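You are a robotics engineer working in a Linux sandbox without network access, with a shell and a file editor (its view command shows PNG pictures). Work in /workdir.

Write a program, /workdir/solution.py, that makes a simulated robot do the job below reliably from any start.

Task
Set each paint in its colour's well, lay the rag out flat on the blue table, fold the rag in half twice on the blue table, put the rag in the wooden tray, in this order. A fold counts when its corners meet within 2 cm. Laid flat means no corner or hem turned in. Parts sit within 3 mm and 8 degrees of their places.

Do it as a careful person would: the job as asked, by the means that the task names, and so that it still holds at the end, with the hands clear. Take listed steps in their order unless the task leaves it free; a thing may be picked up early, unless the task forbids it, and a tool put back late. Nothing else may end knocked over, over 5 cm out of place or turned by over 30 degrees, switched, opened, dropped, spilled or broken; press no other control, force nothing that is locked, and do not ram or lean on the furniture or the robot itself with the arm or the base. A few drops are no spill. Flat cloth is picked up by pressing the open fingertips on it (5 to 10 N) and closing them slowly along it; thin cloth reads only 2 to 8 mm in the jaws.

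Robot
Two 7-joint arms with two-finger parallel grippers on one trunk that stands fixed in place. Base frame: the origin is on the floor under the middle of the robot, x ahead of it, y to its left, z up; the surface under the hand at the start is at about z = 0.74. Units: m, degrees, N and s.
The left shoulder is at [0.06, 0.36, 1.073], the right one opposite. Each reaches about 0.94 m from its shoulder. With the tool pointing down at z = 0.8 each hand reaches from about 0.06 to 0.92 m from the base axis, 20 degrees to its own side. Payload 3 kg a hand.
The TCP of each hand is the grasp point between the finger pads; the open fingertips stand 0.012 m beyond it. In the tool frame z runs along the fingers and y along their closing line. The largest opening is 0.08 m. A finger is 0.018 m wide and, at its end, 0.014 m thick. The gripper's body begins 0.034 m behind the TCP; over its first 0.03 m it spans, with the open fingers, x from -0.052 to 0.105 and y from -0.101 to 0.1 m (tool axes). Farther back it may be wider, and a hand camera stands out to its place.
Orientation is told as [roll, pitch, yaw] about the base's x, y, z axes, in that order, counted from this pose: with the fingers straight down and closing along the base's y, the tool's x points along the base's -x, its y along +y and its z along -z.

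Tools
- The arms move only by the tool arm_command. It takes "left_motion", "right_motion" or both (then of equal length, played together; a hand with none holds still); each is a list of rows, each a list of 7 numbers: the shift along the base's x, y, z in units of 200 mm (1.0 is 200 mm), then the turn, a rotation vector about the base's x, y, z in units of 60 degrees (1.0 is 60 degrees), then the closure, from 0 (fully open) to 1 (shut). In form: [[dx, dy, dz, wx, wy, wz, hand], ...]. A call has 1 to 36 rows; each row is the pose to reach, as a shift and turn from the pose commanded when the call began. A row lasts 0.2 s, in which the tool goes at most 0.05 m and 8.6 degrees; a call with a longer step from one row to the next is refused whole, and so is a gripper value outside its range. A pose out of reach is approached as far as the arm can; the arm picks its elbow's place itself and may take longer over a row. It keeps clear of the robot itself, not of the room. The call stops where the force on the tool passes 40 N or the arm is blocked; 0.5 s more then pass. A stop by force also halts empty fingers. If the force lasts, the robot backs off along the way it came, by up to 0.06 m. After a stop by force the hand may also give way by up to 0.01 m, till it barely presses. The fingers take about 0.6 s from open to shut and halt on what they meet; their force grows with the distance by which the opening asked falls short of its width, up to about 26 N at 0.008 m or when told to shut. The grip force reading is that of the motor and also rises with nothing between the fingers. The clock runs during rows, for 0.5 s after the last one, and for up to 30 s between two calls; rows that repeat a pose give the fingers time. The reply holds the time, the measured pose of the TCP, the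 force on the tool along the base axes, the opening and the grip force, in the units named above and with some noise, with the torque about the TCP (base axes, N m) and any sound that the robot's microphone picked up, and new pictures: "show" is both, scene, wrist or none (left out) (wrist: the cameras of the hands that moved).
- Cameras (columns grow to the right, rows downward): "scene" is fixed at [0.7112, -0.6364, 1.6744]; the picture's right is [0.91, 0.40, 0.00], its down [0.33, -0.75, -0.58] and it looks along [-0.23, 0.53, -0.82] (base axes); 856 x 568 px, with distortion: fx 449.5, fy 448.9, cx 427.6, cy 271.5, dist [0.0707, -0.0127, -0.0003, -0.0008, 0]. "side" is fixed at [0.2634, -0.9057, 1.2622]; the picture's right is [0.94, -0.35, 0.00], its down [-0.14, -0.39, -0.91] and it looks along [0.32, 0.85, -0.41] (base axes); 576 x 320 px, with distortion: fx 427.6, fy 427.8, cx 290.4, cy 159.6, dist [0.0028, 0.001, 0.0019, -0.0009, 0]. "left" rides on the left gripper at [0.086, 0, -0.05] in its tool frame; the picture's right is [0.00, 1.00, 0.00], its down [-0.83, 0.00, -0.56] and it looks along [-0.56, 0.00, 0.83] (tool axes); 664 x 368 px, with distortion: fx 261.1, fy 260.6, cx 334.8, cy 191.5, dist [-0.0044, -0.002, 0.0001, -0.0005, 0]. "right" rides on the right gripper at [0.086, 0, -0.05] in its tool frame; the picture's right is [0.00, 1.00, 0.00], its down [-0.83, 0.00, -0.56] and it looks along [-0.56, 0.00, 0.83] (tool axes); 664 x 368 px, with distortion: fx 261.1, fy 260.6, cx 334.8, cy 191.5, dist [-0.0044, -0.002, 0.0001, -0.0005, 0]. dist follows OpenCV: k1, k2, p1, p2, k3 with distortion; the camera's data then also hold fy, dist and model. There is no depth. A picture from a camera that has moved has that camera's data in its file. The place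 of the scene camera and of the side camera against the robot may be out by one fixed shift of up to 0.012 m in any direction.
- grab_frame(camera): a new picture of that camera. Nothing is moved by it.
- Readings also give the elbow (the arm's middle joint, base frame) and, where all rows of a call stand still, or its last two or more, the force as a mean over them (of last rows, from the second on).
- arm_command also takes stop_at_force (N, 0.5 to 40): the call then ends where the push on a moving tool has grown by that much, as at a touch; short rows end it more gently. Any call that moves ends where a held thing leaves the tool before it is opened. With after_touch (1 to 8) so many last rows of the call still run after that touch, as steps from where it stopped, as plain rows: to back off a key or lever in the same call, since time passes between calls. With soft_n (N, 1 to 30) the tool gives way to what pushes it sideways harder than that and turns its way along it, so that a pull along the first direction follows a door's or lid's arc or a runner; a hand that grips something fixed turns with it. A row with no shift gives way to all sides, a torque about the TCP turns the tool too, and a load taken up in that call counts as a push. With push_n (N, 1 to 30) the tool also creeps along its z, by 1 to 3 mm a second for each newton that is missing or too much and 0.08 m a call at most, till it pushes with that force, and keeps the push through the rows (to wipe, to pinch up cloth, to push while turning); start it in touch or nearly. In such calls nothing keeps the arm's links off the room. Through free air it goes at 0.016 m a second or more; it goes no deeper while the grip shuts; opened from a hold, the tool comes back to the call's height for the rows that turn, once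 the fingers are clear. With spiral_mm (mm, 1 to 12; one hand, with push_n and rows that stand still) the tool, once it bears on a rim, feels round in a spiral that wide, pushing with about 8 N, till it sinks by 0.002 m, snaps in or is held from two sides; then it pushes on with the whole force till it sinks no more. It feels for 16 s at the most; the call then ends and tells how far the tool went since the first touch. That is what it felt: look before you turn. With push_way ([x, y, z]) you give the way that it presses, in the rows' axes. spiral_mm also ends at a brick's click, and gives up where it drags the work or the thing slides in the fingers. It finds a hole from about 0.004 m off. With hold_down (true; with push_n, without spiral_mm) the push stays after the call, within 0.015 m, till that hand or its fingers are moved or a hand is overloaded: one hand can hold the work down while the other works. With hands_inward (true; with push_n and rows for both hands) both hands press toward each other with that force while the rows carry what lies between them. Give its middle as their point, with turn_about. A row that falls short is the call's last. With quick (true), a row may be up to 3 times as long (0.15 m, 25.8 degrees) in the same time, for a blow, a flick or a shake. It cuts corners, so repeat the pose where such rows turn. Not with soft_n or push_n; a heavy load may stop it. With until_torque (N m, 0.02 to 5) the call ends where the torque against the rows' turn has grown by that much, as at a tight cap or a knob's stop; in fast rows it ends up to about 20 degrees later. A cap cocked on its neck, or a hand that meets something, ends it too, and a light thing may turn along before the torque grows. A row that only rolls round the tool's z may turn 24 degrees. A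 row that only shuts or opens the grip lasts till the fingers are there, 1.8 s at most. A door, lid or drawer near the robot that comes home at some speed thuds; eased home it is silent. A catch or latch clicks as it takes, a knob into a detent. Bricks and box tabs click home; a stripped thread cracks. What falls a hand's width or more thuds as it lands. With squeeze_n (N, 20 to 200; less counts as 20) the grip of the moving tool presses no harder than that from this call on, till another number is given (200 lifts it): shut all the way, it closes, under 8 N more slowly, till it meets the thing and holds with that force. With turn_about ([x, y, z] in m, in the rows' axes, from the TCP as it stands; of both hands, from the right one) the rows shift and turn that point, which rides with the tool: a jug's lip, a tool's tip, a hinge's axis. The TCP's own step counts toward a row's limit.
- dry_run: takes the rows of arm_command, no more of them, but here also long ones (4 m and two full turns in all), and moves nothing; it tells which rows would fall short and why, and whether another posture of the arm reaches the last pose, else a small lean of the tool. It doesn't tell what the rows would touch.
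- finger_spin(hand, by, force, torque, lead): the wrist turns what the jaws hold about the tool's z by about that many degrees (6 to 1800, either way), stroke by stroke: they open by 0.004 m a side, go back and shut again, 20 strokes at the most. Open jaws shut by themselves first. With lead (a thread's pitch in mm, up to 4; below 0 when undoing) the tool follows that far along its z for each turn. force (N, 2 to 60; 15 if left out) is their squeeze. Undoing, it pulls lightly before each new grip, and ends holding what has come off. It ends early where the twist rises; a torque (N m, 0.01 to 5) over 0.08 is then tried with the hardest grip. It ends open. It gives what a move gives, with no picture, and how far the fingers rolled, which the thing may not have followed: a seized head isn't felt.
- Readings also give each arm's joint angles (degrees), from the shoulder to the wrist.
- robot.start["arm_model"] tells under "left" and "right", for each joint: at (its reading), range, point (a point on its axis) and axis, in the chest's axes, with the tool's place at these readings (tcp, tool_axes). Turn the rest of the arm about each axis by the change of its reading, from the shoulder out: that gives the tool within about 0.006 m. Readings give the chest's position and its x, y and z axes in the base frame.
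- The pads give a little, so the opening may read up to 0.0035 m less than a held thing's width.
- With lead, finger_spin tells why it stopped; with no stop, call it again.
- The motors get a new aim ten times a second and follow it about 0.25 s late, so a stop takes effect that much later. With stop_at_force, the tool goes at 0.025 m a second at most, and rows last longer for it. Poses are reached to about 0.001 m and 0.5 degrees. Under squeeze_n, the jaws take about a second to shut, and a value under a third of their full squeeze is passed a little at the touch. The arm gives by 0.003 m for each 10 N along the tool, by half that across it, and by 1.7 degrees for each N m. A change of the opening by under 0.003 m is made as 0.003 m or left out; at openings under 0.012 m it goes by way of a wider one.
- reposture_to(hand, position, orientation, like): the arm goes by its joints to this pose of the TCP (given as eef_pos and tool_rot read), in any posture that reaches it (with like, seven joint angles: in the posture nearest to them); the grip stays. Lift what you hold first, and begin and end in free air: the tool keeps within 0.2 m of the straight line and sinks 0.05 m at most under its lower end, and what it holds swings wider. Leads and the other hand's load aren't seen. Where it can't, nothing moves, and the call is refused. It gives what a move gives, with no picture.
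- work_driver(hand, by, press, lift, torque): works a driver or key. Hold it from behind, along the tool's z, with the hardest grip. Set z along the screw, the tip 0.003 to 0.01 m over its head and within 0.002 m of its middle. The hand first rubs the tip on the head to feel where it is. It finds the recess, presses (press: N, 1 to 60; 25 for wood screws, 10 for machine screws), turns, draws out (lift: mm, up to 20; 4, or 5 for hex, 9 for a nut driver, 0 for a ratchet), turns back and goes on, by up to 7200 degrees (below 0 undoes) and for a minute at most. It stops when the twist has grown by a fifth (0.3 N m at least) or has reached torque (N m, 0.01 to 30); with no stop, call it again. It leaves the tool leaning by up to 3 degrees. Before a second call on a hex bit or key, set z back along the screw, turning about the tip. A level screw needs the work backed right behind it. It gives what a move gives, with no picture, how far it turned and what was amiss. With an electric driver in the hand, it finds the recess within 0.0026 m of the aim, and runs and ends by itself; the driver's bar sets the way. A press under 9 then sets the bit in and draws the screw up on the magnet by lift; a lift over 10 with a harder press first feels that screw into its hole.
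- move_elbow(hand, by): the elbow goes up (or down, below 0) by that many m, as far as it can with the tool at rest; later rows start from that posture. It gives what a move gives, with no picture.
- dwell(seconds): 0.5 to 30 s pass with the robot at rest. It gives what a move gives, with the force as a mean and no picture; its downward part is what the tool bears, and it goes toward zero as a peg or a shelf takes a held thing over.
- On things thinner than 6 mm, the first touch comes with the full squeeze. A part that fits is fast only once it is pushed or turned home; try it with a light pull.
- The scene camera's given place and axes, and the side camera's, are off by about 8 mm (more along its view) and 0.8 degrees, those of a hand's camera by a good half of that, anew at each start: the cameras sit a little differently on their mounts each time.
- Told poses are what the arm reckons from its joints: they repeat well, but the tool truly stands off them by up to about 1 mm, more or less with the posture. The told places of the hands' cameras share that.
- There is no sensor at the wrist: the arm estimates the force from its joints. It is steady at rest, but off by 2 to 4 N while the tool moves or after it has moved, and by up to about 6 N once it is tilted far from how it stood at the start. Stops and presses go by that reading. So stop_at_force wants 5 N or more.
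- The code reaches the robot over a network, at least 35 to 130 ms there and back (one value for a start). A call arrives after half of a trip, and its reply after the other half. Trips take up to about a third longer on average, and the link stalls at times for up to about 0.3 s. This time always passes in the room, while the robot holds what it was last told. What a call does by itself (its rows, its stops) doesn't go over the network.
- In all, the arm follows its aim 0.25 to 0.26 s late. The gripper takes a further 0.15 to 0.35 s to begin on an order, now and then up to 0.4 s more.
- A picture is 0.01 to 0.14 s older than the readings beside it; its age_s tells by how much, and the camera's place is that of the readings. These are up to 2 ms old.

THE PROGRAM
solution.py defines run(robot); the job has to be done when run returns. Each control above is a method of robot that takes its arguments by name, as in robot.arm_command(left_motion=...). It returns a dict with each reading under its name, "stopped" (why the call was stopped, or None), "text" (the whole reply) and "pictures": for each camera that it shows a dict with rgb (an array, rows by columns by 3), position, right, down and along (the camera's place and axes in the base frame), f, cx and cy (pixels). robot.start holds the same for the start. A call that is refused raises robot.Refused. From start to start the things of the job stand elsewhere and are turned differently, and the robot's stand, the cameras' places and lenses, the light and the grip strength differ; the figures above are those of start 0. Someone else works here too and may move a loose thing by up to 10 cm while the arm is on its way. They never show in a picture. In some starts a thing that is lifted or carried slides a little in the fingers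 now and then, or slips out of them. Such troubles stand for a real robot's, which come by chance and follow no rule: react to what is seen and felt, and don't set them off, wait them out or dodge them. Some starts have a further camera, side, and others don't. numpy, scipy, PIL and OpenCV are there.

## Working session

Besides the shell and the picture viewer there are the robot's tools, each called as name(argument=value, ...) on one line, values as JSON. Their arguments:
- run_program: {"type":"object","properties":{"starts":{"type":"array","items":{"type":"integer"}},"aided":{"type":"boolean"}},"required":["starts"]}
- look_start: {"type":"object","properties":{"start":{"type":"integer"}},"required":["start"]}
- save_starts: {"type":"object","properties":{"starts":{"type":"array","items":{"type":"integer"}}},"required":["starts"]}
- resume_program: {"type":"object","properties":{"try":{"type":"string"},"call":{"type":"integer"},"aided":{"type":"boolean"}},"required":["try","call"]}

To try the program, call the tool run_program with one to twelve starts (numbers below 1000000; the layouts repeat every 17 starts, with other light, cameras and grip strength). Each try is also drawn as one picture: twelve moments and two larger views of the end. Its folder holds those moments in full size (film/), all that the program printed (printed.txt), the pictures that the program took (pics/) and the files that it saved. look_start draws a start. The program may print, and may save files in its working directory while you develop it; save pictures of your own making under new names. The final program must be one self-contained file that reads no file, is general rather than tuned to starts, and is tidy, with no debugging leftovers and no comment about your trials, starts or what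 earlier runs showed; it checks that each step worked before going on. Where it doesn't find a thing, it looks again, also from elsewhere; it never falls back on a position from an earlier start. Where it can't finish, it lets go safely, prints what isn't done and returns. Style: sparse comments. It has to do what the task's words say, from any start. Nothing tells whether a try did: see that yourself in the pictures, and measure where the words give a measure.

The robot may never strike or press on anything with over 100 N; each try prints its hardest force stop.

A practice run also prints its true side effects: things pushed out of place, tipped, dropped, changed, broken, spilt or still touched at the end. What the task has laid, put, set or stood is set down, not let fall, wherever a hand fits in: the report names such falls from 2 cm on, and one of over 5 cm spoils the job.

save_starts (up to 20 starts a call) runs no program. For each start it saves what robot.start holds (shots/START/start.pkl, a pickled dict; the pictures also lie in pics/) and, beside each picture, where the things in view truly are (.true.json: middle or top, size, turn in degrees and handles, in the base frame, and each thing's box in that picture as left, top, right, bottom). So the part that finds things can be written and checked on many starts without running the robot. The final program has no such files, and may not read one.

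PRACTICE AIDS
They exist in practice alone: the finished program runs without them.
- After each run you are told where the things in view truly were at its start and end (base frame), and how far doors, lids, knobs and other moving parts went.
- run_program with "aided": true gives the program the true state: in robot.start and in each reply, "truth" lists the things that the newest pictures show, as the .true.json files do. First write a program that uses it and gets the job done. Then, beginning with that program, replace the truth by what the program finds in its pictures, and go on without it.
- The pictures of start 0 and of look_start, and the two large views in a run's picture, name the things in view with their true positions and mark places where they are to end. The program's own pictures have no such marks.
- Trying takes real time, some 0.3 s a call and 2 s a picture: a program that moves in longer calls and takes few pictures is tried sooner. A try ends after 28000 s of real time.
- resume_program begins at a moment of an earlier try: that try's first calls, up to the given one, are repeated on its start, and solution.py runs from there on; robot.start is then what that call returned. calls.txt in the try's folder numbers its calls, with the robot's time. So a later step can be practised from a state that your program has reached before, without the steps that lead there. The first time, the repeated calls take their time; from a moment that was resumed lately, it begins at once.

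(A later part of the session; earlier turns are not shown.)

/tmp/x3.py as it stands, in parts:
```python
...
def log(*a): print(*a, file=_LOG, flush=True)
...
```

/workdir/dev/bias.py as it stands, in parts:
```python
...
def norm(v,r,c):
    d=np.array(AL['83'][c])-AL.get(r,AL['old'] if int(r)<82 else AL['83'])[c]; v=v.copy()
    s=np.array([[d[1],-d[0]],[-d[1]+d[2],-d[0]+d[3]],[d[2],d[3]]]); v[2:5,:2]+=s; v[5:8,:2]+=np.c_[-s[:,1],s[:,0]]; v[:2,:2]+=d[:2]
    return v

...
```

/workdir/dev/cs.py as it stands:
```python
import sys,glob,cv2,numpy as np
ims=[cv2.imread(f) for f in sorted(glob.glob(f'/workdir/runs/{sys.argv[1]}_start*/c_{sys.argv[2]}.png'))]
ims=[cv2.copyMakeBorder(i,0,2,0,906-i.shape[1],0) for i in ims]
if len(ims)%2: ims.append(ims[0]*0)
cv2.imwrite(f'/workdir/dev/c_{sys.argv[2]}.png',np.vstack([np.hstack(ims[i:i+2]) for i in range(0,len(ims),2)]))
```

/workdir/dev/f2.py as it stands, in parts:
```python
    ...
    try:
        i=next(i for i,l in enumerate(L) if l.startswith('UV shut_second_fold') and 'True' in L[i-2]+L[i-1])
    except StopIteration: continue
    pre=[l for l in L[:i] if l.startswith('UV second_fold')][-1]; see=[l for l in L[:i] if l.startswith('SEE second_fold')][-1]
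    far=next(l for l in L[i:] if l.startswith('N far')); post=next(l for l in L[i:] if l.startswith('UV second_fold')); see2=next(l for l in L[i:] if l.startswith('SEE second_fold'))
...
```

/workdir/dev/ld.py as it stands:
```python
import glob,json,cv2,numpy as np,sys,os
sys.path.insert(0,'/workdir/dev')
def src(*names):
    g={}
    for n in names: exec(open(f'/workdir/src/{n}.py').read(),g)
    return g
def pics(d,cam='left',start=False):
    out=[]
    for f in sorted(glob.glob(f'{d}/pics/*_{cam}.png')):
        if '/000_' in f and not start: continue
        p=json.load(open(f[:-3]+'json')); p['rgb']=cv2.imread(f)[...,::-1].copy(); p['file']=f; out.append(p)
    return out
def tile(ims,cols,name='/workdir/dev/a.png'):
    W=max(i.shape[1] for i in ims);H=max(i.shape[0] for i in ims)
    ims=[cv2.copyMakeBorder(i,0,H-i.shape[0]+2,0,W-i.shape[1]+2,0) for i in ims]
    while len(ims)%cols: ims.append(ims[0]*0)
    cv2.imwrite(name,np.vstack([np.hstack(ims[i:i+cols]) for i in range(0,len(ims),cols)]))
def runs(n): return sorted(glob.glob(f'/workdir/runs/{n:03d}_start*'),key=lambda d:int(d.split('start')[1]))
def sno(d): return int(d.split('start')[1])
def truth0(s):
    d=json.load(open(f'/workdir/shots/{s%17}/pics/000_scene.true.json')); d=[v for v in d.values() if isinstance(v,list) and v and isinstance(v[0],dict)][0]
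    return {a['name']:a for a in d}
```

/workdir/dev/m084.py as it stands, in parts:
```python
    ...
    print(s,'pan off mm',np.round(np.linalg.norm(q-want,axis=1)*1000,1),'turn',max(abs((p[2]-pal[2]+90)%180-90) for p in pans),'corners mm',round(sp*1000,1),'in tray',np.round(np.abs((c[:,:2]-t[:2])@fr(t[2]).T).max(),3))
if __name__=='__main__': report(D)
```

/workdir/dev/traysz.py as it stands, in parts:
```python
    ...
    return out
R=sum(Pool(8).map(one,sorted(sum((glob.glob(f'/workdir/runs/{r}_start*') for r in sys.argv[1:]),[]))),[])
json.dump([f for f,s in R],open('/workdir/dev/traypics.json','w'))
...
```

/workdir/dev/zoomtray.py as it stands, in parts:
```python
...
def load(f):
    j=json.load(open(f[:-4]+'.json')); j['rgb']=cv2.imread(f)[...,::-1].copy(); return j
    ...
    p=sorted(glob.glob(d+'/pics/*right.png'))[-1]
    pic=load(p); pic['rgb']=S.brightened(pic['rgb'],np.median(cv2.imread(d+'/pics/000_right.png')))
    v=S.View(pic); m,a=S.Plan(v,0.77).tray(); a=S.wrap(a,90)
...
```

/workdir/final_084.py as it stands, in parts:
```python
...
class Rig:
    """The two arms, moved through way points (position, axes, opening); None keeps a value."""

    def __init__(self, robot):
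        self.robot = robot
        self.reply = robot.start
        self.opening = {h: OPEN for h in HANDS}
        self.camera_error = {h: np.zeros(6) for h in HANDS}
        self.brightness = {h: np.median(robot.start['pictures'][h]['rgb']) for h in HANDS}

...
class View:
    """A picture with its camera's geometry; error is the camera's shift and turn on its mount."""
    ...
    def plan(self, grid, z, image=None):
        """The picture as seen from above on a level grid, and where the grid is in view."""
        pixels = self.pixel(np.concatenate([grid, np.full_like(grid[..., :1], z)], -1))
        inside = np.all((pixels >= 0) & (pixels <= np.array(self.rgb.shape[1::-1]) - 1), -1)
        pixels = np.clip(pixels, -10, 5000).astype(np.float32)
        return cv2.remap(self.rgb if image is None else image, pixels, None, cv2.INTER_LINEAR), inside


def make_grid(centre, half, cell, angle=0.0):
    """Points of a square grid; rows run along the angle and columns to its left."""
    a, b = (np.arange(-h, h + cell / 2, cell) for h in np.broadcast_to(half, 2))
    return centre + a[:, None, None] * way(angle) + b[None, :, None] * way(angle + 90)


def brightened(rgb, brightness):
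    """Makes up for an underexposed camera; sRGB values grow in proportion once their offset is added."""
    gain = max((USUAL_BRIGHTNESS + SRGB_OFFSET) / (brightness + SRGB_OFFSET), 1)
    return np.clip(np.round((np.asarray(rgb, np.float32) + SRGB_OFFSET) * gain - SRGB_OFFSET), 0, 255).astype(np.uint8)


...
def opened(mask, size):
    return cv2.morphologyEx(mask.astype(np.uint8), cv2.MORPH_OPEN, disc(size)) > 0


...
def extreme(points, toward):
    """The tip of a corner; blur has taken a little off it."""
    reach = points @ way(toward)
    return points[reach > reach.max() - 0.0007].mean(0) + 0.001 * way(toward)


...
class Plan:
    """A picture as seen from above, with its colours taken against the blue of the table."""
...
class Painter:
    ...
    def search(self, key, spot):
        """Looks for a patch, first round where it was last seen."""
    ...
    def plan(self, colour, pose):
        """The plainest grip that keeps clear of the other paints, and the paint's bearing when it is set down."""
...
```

View /workdir/dev/c_F2.png

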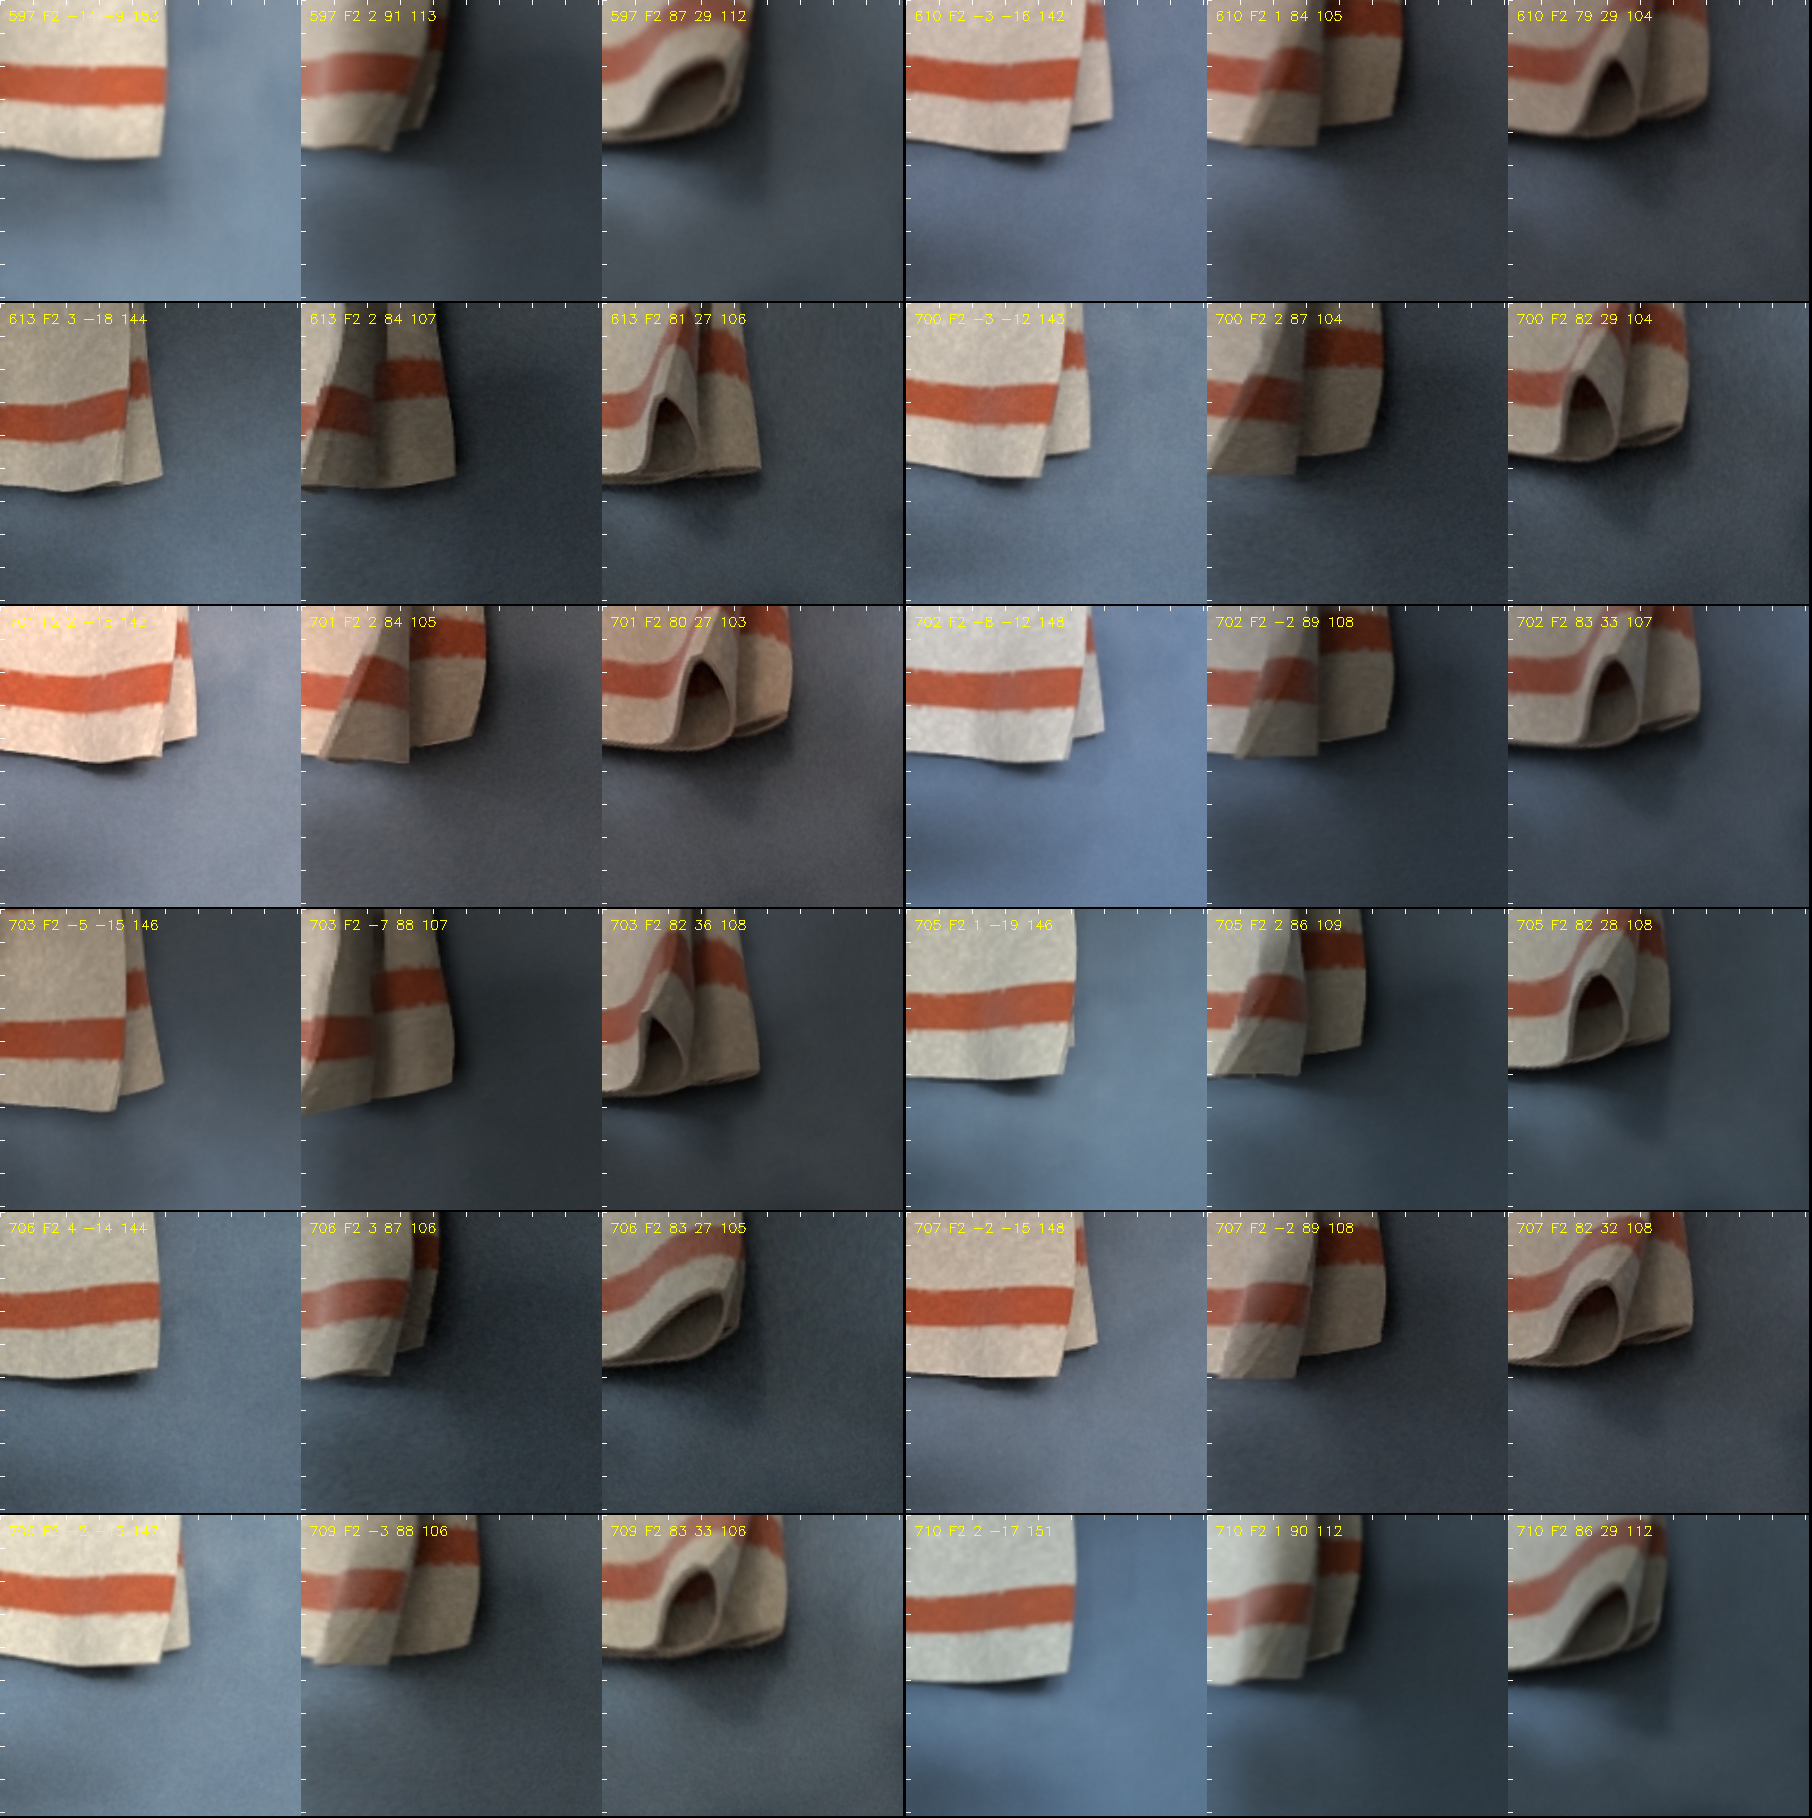

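```bash
cd /workdir/dev && cat f3.py; python f3.py 2 085 083 082 2>&1 | tail -50
```

```text
from ld import *
import re
facing=src('core')['facing']
def nums(l,k): return np.array(re.search(' '+k+r' \[(.*?)\]',l)[1].split(),float)
def P(l): return np.array([nums(l,'u'),nums(l,'v'),nums(l,'z')]).T
def H(L,i,h):
    l=next(l for l in L[i::-1] if l.startswith('    '+h+' [')); a=re.findall(r'\[(.*?)\]',l); p,r=[np.array(x.split(','),float) for x in a[:2]]
    ax=facing(r[2],r[1],r[0]); return (p+0.012*ax[:,2])*1000,float(re.search(r'gap=(\S+)',l)[1])*1000
f=lambda a:','.join('%3d'%round(x) for x in a)
F=sys.argv[1]; name={'1':'first_fold','2':'second_fold'}[F]; rows=[]
for r in sys.argv[2:]:
  for d in runs(int(r)):
    L=open(d+'/log.txt').read().split('\n')
    try:
        i=next(i for i,l in enumerate(L) if l.startswith('UV shut_'+name) and 'True' in L[i-2]+L[i-1])
        j=next(j for j in range(i,len(L)) if L[j].startswith('N far')); k=next(k for k in range(j,len(L)) if L[k].startswith('UV '+name))
    except StopIteration: continue
    if 'turn_over False' in ''.join(L[i:k]): continue
    edge=float(next(l for l in L if l.startswith('N table')).split()[2]); low=int([l for l in L[:i] if l.startswith('N low')][-1].split()[2])
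    A=P([l for l in L[:i] if l.startswith('UV '+name)][-1]); B=P(L[i]); C=P(L[k]); fe=np.array(re.findall(r'-?\d+',L[j]),float)
    t,g=H(L,i,'r'); gl=H(L,i,'l')[1]; e=H(L,j+3,'r')[0]; t-=[edge,0,740]; e-=[edge,0,740]
    o=np.argsort(A[:,0]); near=o[:2]; far=o[2:]
    if F=='1': near=near[np.argsort(A[near,1])]; far=far[np.argsort(A[far,1])]
    else: near=[1,2]; far=[3,0]
    print(r,'%3d'%sno(d),'low',low,'oh',int(fe[-1]),'true',f(-A[near,0]),'gap %.1f %.1f'%(g,gl),'tip',f(t[[0,2]]),'held x',f(B[near,0]-t[0]),'z',f(B[near,2]-t[2]),'| far seen-true',f([fe[-3 if F=='2' else -4]-C[far[0],0]]),'shift',f(B[far,0]-A[far,0]),f(C[far,0]-A[far,0]),'| land-tip',f(C[near,0]-e[0]),'d',f(C[near,0]-C[far[0] if F=='2' else far,0]),'dy',f(C[near,1]-C[far[0] if F=='2' else far,1]))
085 597 low 42 oh 16 true  18, 19 gap 2.7 2.7 tip  10, 16 held x -15,-15 z  16, 15 | far seen-true -313 shift   0,  1 -90,-90 | land-tip  31, 26 d   8,  3 dy   5, 10
085 610 low 42 oh 15 true  14, 16 gap 2.7 2.9 tip  11, 16 held x -14,-16 z  15, 15 | far seen-true -376 shift   0,  0 -11, -9 | land-tip  28, 28 d  -5, -5 dy  -4, -5
085 613 low 30 oh 16 true  16, 15 gap 2.7 2.7 tip  11, 17 held x -14,-14 z  14, 13 | far seen-true -380 shift   0,  0  -2, -2 | land-tip  28, 27 d  -4, -5 dy   5,  0
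085 700 low 42 oh 17 true  17, 16 gap 2.8 2.8 tip  10, 16 held x -15,-15 z  16, 15 | far seen-true -337 shift   0,  0 -50,-48 | land-tip  27, 26 d  -4, -5 dy  -1, -2
085 701 low 42 oh 15 true  17, 16 gap 2.6 2.9 tip  10, 16 held x -16,-15 z  16, 15 | far seen-true -270 shift   0,  0 -48,-48 | land-tip  29, 28 d  -3, -4 dy   2, -1
085 702 low 42 oh 19 true  19, 18 gap 2.6 2.9 tip   8, 16 held x -15,-16 z  17, 16 | far seen-true -336 shift   0,  1 -43,-42 | land-tip  28, 26 d  -2, -4 dy   1,  1
085 703 low 18 oh 12 true  11, 14 gap 2.4 2.8 tip  15, 20 held x  -7, -8 z  14, 14 | far seen-true -388 shift   0,  0   2,  2 | land-tip  26, 24 d  -2, -4 dy   4, -1
085 705 low 42 oh 15 true  13, 14 gap 2.9 2.9 tip  12, 16 held x -14,-14 z  15, 14 | far seen-true -364 shift   0,  0  -6, -6 | land-tip  29, 28 d   5,  4 dy   7,  6
085 706 low 42 oh 17 true  18, 20 gap 2.7 2.9 tip   9, 16 held x -13,-13 z  16, 15 | far seen-true -367 shift   0,  0  -3, -2 | land-tip  30, 26 d   5,  1 dy   3,  7
085 707 low 42 oh 15 true  17, 18 gap 2.8 2.8 tip  11, 16 held x -16,-17 z  16, 16 | far seen-true -350 shift   0,  0  -5, -5 | land-tip  28, 27 d  -2, -3 dy  -3, -2
085 709 low 42 oh 17 true  18, 20 gap 2.8 2.8 tip   9, 15 held x -15,-15 z  16, 15 | far seen-true -313 shift   0,  0 -49,-47 | land-tip  27, 26 d  -4, -5 dy  -1,  2
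085 710 low 42 oh 15 true  16, 16 gap 2.7 2.7 tip  11, 16 held x -15,-15 z  16, 15 | far seen-true -398 shift   0,  0  -4, -3 | land-tip  29, 27 d   3,  1 dy   2,  3
083 550 low 18 oh 13 true  14, 15 gap 2.5 2.9 tip  14, 20 held x  -8, -7 z  15, 12 | far seen-true  -4 shift   0,  0   2,  2 | land-tip  25, 23 d  -4, -6 dy  -3, -3
083 597 low 42 oh 17 true  18, 16 gap 2.7 2.7 tip   9, 16 held x -15,-13 z  16, 13 | far seen-true   1 shift   0,  0 -88,-87 | land-tip  34, 27 d   4, -3 dy  -1,  3
083 598 low 42 oh 18 true  20, 17 gap 2.7 2.7 tip   8, 16 held x -16,-14 z  17, 14 | far seen-true   1 shift   0,  0 -46,-46 | land-tip  34, 30 d   5,  1 dy   0,  0
083 601 low 18 oh 10 true  10, 13 gap 2.5 2.5 tip  18, 20 held x  -8, -9 z  15, 15 | far seen-true  -2 shift   1,  0  -2, -2 | land-tip  28, 27 d   0, -1 dy   0, -3
083 602 low 42 oh 17 true  17, 19 gap 2.7 2.7 tip  10, 16 held x -16,-17 z  16, 16 | far seen-true   6 shift   0, -1  -6, -6 | land-tip  31, 30 d   7,  6 dy  -1,  1
083 603 low 42 oh 16 true  14, 15 gap 2.6 2.9 tip  10, 16 held x -14,-15 z  15, 15 | far seen-true   1 shift   0, -1  -7, -7 | land-tip  29, 28 d   0, -1 dy   2,  2
083 604 low 42 oh 21 true  18, 17 gap 2.6 2.9 tip   9, 16 held x -15,-15 z  16, 14 | far seen-true   2 shift   0,  0  -4, -2 | land-tip  34, 31 d   4,  1 dy  -1,  0
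083 605 low 42 oh 16 true  15, 17 gap 2.8 2.8 tip   9, 16 held x -13,-14 z  13, 14 | far seen-true   5 shift   0,  0  -5, -4 | land-tip  33, 32 d   8,  7 dy   3,  5
083 607 low 42 oh 16 true  13, 16 gap 2.6 2.8 tip  10, 16 held x -12,-15 z  13, 14 | far seen-true   1 shift   0,  0 -60,-58 | land-tip  26, 27 d  -3, -2 dy   1, -1
083 610 low 42 oh 16 true  19, 16 gap 2.7 2.9 tip   9, 17 held x -15,-15 z  15, 14 | far seen-true  -2 shift   0,  0  -5, -3 | land-tip  32, 29 d   1, -2 dy   5,  0
083 613 low 30 oh 17 true  17, 16 gap 2.6 2.7 tip  10, 17 held x -13,-13 z  14, 13 | far seen-true  -1 shift   0,  0   1,  1 | land-tip  30, 27 d  -1, -4 dy  10,  2
083 618 low 18 oh 13 true  13, 16 gap 2.5 2.5 tip  14, 20 held x  -8, -8 z  14, 13 | far seen-true   4 shift   0,  0  -4, -2 | land-tip  29, 27 d   7,  5 dy   6,  8
082 531 low 42 oh 18 true  16, 16 gap 2.8 2.8 tip   8, 16 held x -12,-13 z  13, 12 | far seen-true   1 shift   0,  0 -53,-52 | land-tip  28, 27 d   0, -1 dy  -2, -2
082 532 low 42 oh 17 true  16, 18 gap 2.7 2.7 tip   9, 16 held x -14,-15 z  14, 15 | far seen-true   0 shift   0,  0 -57,-55 | land-tip  29, 29 d  -2, -2 dy  -1, -3
082 538 low 42 oh 16 true  16, 16 gap 2.6 2.6 tip  10, 16 held x -14,-15 z  15, 16 | far seen-true  -3 shift   0,  0  -7, -6 | land-tip  29, 28 d  -3, -4 dy  -1, -3
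082 544 low 42 oh 17 true  15, 16 gap 2.7 2.7 tip  10, 16 held x -14,-15 z  15, 15 | far seen-true  -1 shift  -1,  0  -6, -5 | land-tip  30, 30 d  -1, -1 dy  -1, -1
082 545 low 30 oh 17 true  16, 19 gap 2.7 2.7 tip   9, 17 held x -13,-14 z  15, 16 | far seen-true  -2 shift   0,  0  -3, -3 | land-tip  28, 27 d  -4, -5 dy   0,  0
082 546 low 42 oh 15 true  19, 19 gap 2.7 2.7 tip  10, 15 held x -15,-14 z  17, 14 | far seen-true   8 shift   0,  0 -88,-87 | land-tip  38, 32 d  16, 10 dy  -3,  0
082 550 low 18 oh 11 true  12, 14 gap 2.5 2.9 tip  17, 20 held x  -9, -9 z  16, 15 | far seen-true  -4 shift   0,  0  -3, -1 | land-tip  27, 25 d  -2, -4 dy  -4, -5
082 562 low 30 oh 17 true  15, 17 gap 2.5 2.7 tip  10, 16 held x -13,-14 z  15, 15 | far seen-true  -2 shift   0,  0  -6, -5 | land-tip  31, 31 d  -3, -3 dy   4,  2
082 567 low 18 oh 11 true  14, 16 gap 2.5 2.5 tip  17, 20 held x  -9, -7 z  16, 12 | far seen-true   0 shift   0,  0   1,  5 | land-tip  34, 26 d   7, -1 dy   1,  1
082 579 low 30 oh 18 true  19, 18 gap 2.4 2.9 tip   9, 17 held x -14,-14 z  15, 14 | far seen-true  -2 shift   0,  0  -2,  0 | land-tip  31, 28 d  -2, -5 dy   2, -1
082 584 low 17 oh 11 true  14, 14 gap 2.6 2.6 tip  18, 20 held x  -9, -8 z  17, 13 | far seen-true   1 shift   0,  0   0,  3 | land-tip  32, 25 d   8,  1 dy  -5, -5
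082 596 low 30 oh 17 true  18, 16 gap 2.7 2.7 tip  10, 17 held x -14,-13 z  17, 15 | far seen-true   1 shift   0,  0  -2,  0 | land-tip  36, 31 d   7,  2 dy   1, -2
```

View /workdir/dev/c_T.png

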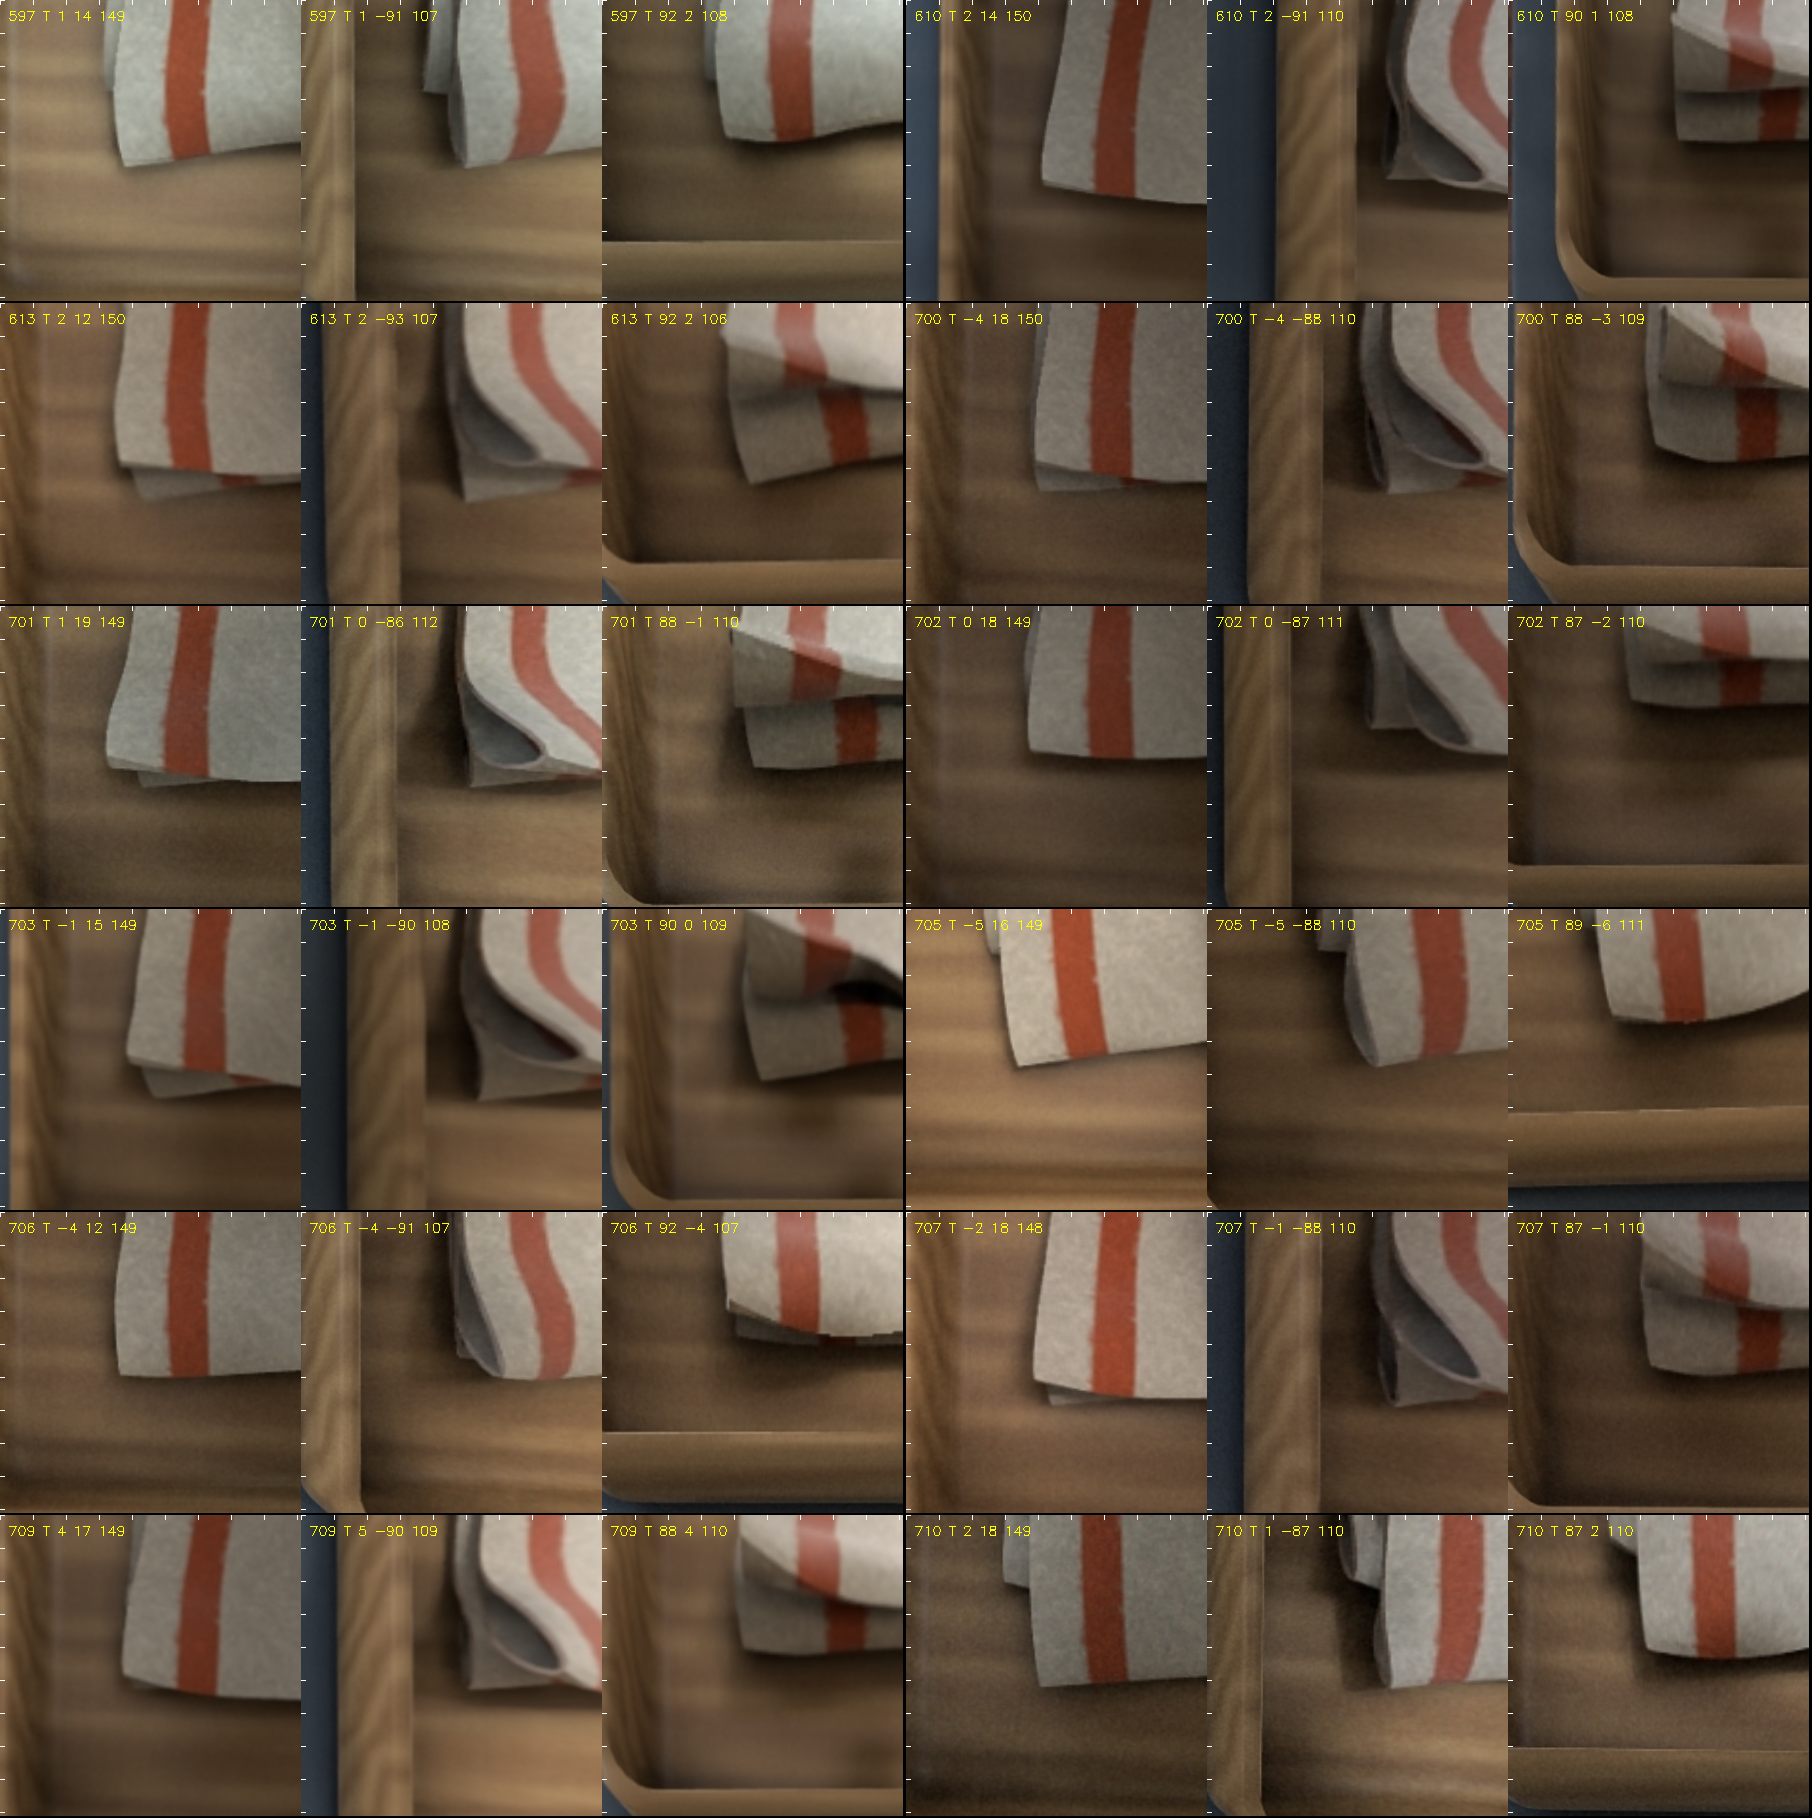

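```bash
cd /workdir; python - <<'E'
import glob,cv2,numpy as np
rows=[]
for s in (705,710,707):
    p=sorted(glob.glob(f'/workdir/runs/085_start{s}/pics/*right.png'))
    rows.append(np.hstack([cv2.imread(f)[:290,60:620] for f in p[-5:-2]]))
cv2.imwrite('/workdir/dev/a.png',np.vstack(rows))
E
```

```text
(no output)
```

View /workdir/dev/a.png

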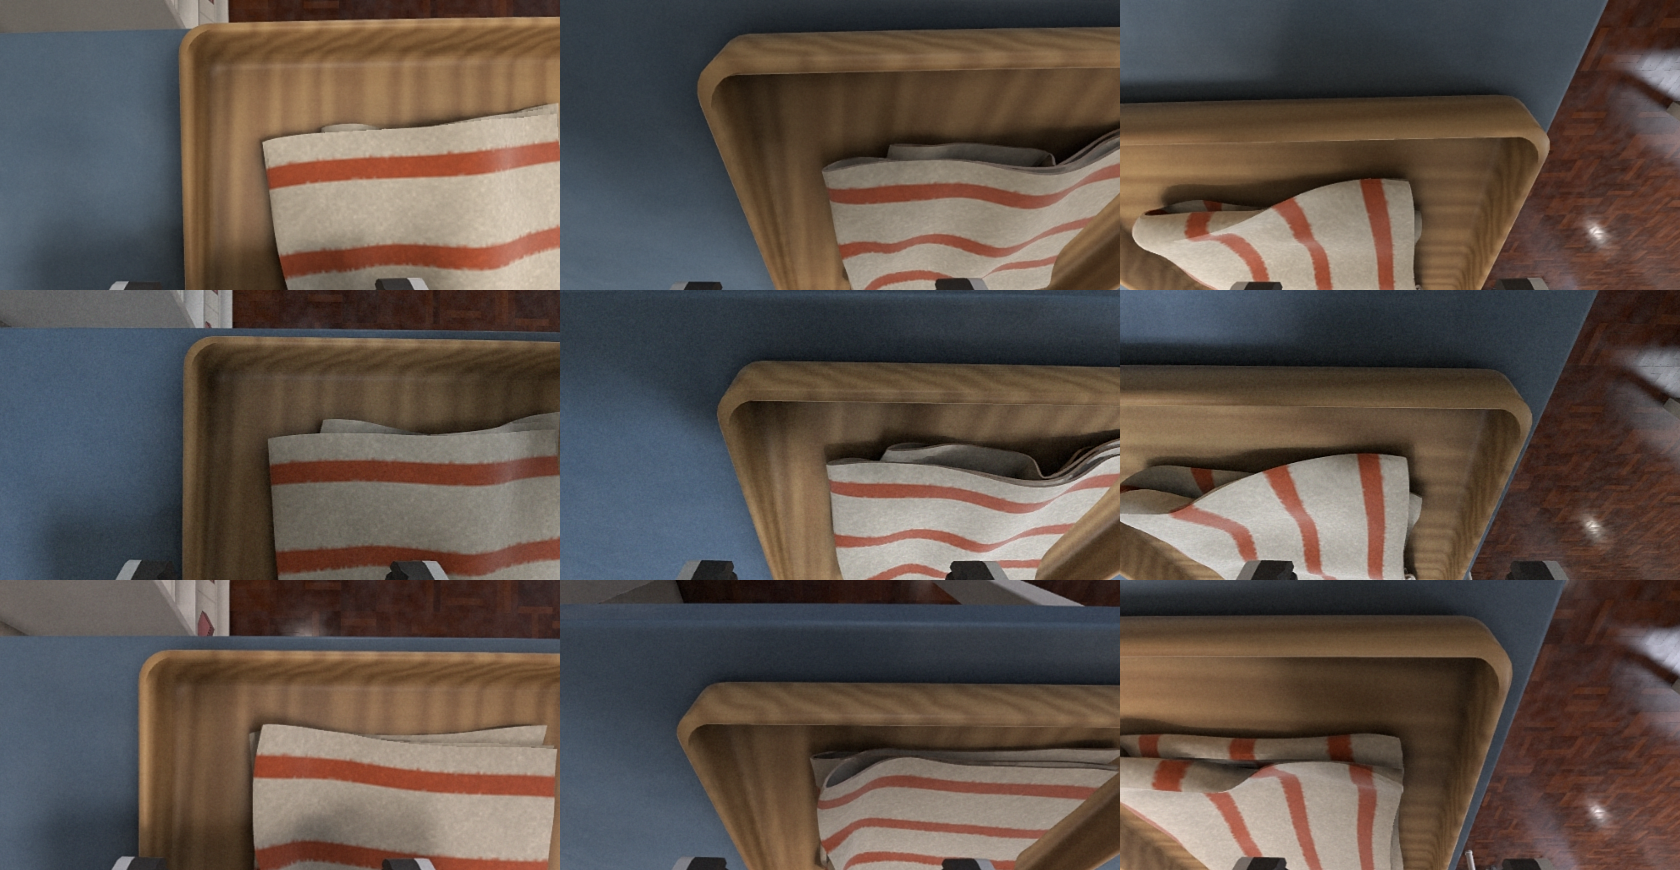

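```bash
cd /workdir/dev && cat ld.py | head -30; cat > fc.py <<'E'
import sys,glob,re,json,cv2,numpy as np,importlib.util,pickle,os
from multiprocessing import Pool
spec=importlib.util.spec_from_file_location('sol','/workdir/final_084.py'); S=importlib.util.module_from_spec(spec); spec.loader.exec_module(S)
def nums(l,k): return np.array(re.search(' '+k+r' \[(.*?)\]',l)[1].split(),float)
def P(l): return np.array([nums(l,'u'),nums(l,'v'),nums(l,'z')]).T
def one(d):
    try:
        L=open(d+'/log.txt').read().split('\n')
        i=next(i for i,l in enumerate(L) if l.startswith('UV shut_second_fold') and 'True' in L[i-2]+L[i-1])
        j=next(j for j in range(i,len(L)) if L[j].startswith('N far')); k=next(k for k in range(j,len(L)) if L[k].startswith('UV second_fold'))
    except (StopIteration,FileNotFoundError): return
    if 'turn_over False' in ''.join(L[i:k]): return
    edge=float(next(l for l in L if l.startswith('N table')).split()[2])
    fe=np.array(re.findall(r'-?\d+',L[j]),float); seen=fe[2:4] if len(fe)==6 else fe[:2]
    C=P(L[k]); C[:,0]+=edge; seen=seen+[edge,0]
    best=None
    fs=sorted(glob.glob(d+'/pics/*right.json'))
    for f in fs:
        pic=json.load(open(f)); p=np.array(pic['position'])
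        if 0.8<p[2]<0.9 and np.linalg.norm(p[:2]-seen/1000)<0.13 and pic['along'][1]>0.3 and pic['along'][0]<-0.15: best=f
    if not best: return
    pic=json.load(open(best)); pic['rgb']=S.brightened(cv2.imread(best[:-5]+'.png')[...,::-1].copy(),np.median(cv2.imread(d+'/pics/000_right.png')))
    v=S.View(pic); plan=S.Plan(v,S.RAG_Z); near=seen/1000
    pts=plan.grid[S.opened(plan.pale,5)&(np.abs(plan.grid-near).max(-1)<0.03)]
    if len(pts)<200: return
    off=near-S.extreme(pts,-45)
    im=v.plan(S.make_grid(near-off,0.025,0.00025),S.RAG_Z)[0][...,::-1].copy()
    for c,col in ((0,(0,0,255)),(3,(0,255,0))):
        q=((C[c,:2]/1000-near)/0.00025+100).round().astype(int); cv2.circle(im,(int(q[1]),int(q[0])),2,col,-1)
    cv2.circle(im,(100,100),3,(255,255,0)); cv2.putText(im,d[-12:],(2,195),0,.4,(0,255,255))
    return dict(d=d,edge=edge,seen=seen,C=C,pts=(pts+off)*1000,eye=(v.origin+np.r_[off,0])*1000,off=off*1000,im=im)
if __name__=='__main__':
    ds=[d for r in sys.argv[1:] for d in sorted(glob.glob(f'/workdir/runs/{r}_start*'))]
    R=[r for r in Pool(6).map(one,ds) if r]; pickle.dump(R,open('fc.pkl','wb')); print(len(R),len(ds))
    ims=[r['im'] for r in R[-32:]]
    cv2.imwrite('a.png',np.vstack([np.hstack(ims[i:i+8]) for i in range(0,len(ims)-7,8)]))
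    for r in R[-12:]: print(r['d'][-12:],'off',r['off'].round(),'eye',(r['eye'][:2]-r['seen']).round(),round(r['eye'][2]-742),'seen-c3',r['seen']-r['C'][3,:2],'c0-c3',r['C'][0]-r['C'][3])
E
python fc.py 073 078 080 082 083 085
```

```text
import glob,json,cv2,numpy as np,sys,os
sys.path.insert(0,'/workdir/dev')
def src(*names):
    g={}
    for n in names: exec(open(f'/workdir/src/{n}.py').read(),g)
    return g
def pics(d,cam='left',start=False):
    out=[]
    for f in sorted(glob.glob(f'{d}/pics/*_{cam}.png')):
        if '/000_' in f and not start: continue
        p=json.load(open(f[:-3]+'json')); p['rgb']=cv2.imread(f)[...,::-1].copy(); p['file']=f; out.append(p)
    return out
def tile(ims,cols,name='/workdir/dev/a.png'):
    W=max(i.shape[1] for i in ims);H=max(i.shape[0] for i in ims)
    ims=[cv2.copyMakeBorder(i,0,H-i.shape[0]+2,0,W-i.shape[1]+2,0) for i in ims]
    while len(ims)%cols: ims.append(ims[0]*0)
    cv2.imwrite(name,np.vstack([np.hstack(ims[i:i+cols]) for i in range(0,len(ims),cols)]))
def runs(n): return sorted(glob.glob(f'/workdir/runs/{n:03d}_start*'),key=lambda d:int(d.split('start')[1]))
def sno(d): return int(d.split('start')[1])
def truth0(s):
    d=json.load(open(f'/workdir/shots/{s%17}/pics/000_scene.true.json')); d=[v for v in d.values() if isinstance(v,list) and v and isinstance(v[0],dict)][0]
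    return {a['name']:a for a in d}
58 60
085_start597 off [-1. -3.] eye [-25. -90.] 98 seen-c3 [7. 4.] c0-c3 [ 5. -2.  6.]
085_start610 off [ 1. -1.] eye [-28. -82.] 98 seen-c3 [-2. -3.] c0-c3 [3. 2. 7.]
085_start613 off [ 0. -4.] eye [-33. -92.] 98 seen-c3 [-2. -1.] c0-c3 [2. 7. 3.]
085_start700 off [-2.  3.] eye [-31. -76.] 98 seen-c3 [-2. -1.] c0-c3 [2. 2. 6.]
085_start701 off [2. 4.] eye [-28. -76.] 98 seen-c3 [-2. -3.] c0-c3 [0. 0. 5.]
085_start702 off [1. 5.] eye [-34. -83.] 98 seen-c3 [-1.  0.] c0-c3 [3. 1. 6.]
085_start703 off [ 0. -0.] eye [-32. -90.] 98 seen-c3 [-3. -1.] c0-c3 [0. 5. 4.]
085_start705 off [-4.  3.] eye [-37. -88.] 98 seen-c3 [7. 7.] c0-c3 [4. 1. 4.]
085_start706 off [-4. -1.] eye [-44. -95.] 97 seen-c3 [6. 1.] c0-c3 [ 5. -3.  4.]
085_start707 off [1. 5.] eye [-28. -80.] 97 seen-c3 [1. 1.] c0-c3 [3. 2. 5.]
085_start709 off [5. 0.] eye [-25. -80.] 97 seen-c3 [ 0. -1.] c0-c3 [6. 2. 0.]
085_start710 off [4. 2.] eye [-30. -90.] 97 seen-c3 [5. 1.] c0-c3 [ 3. -3.  5.]
```

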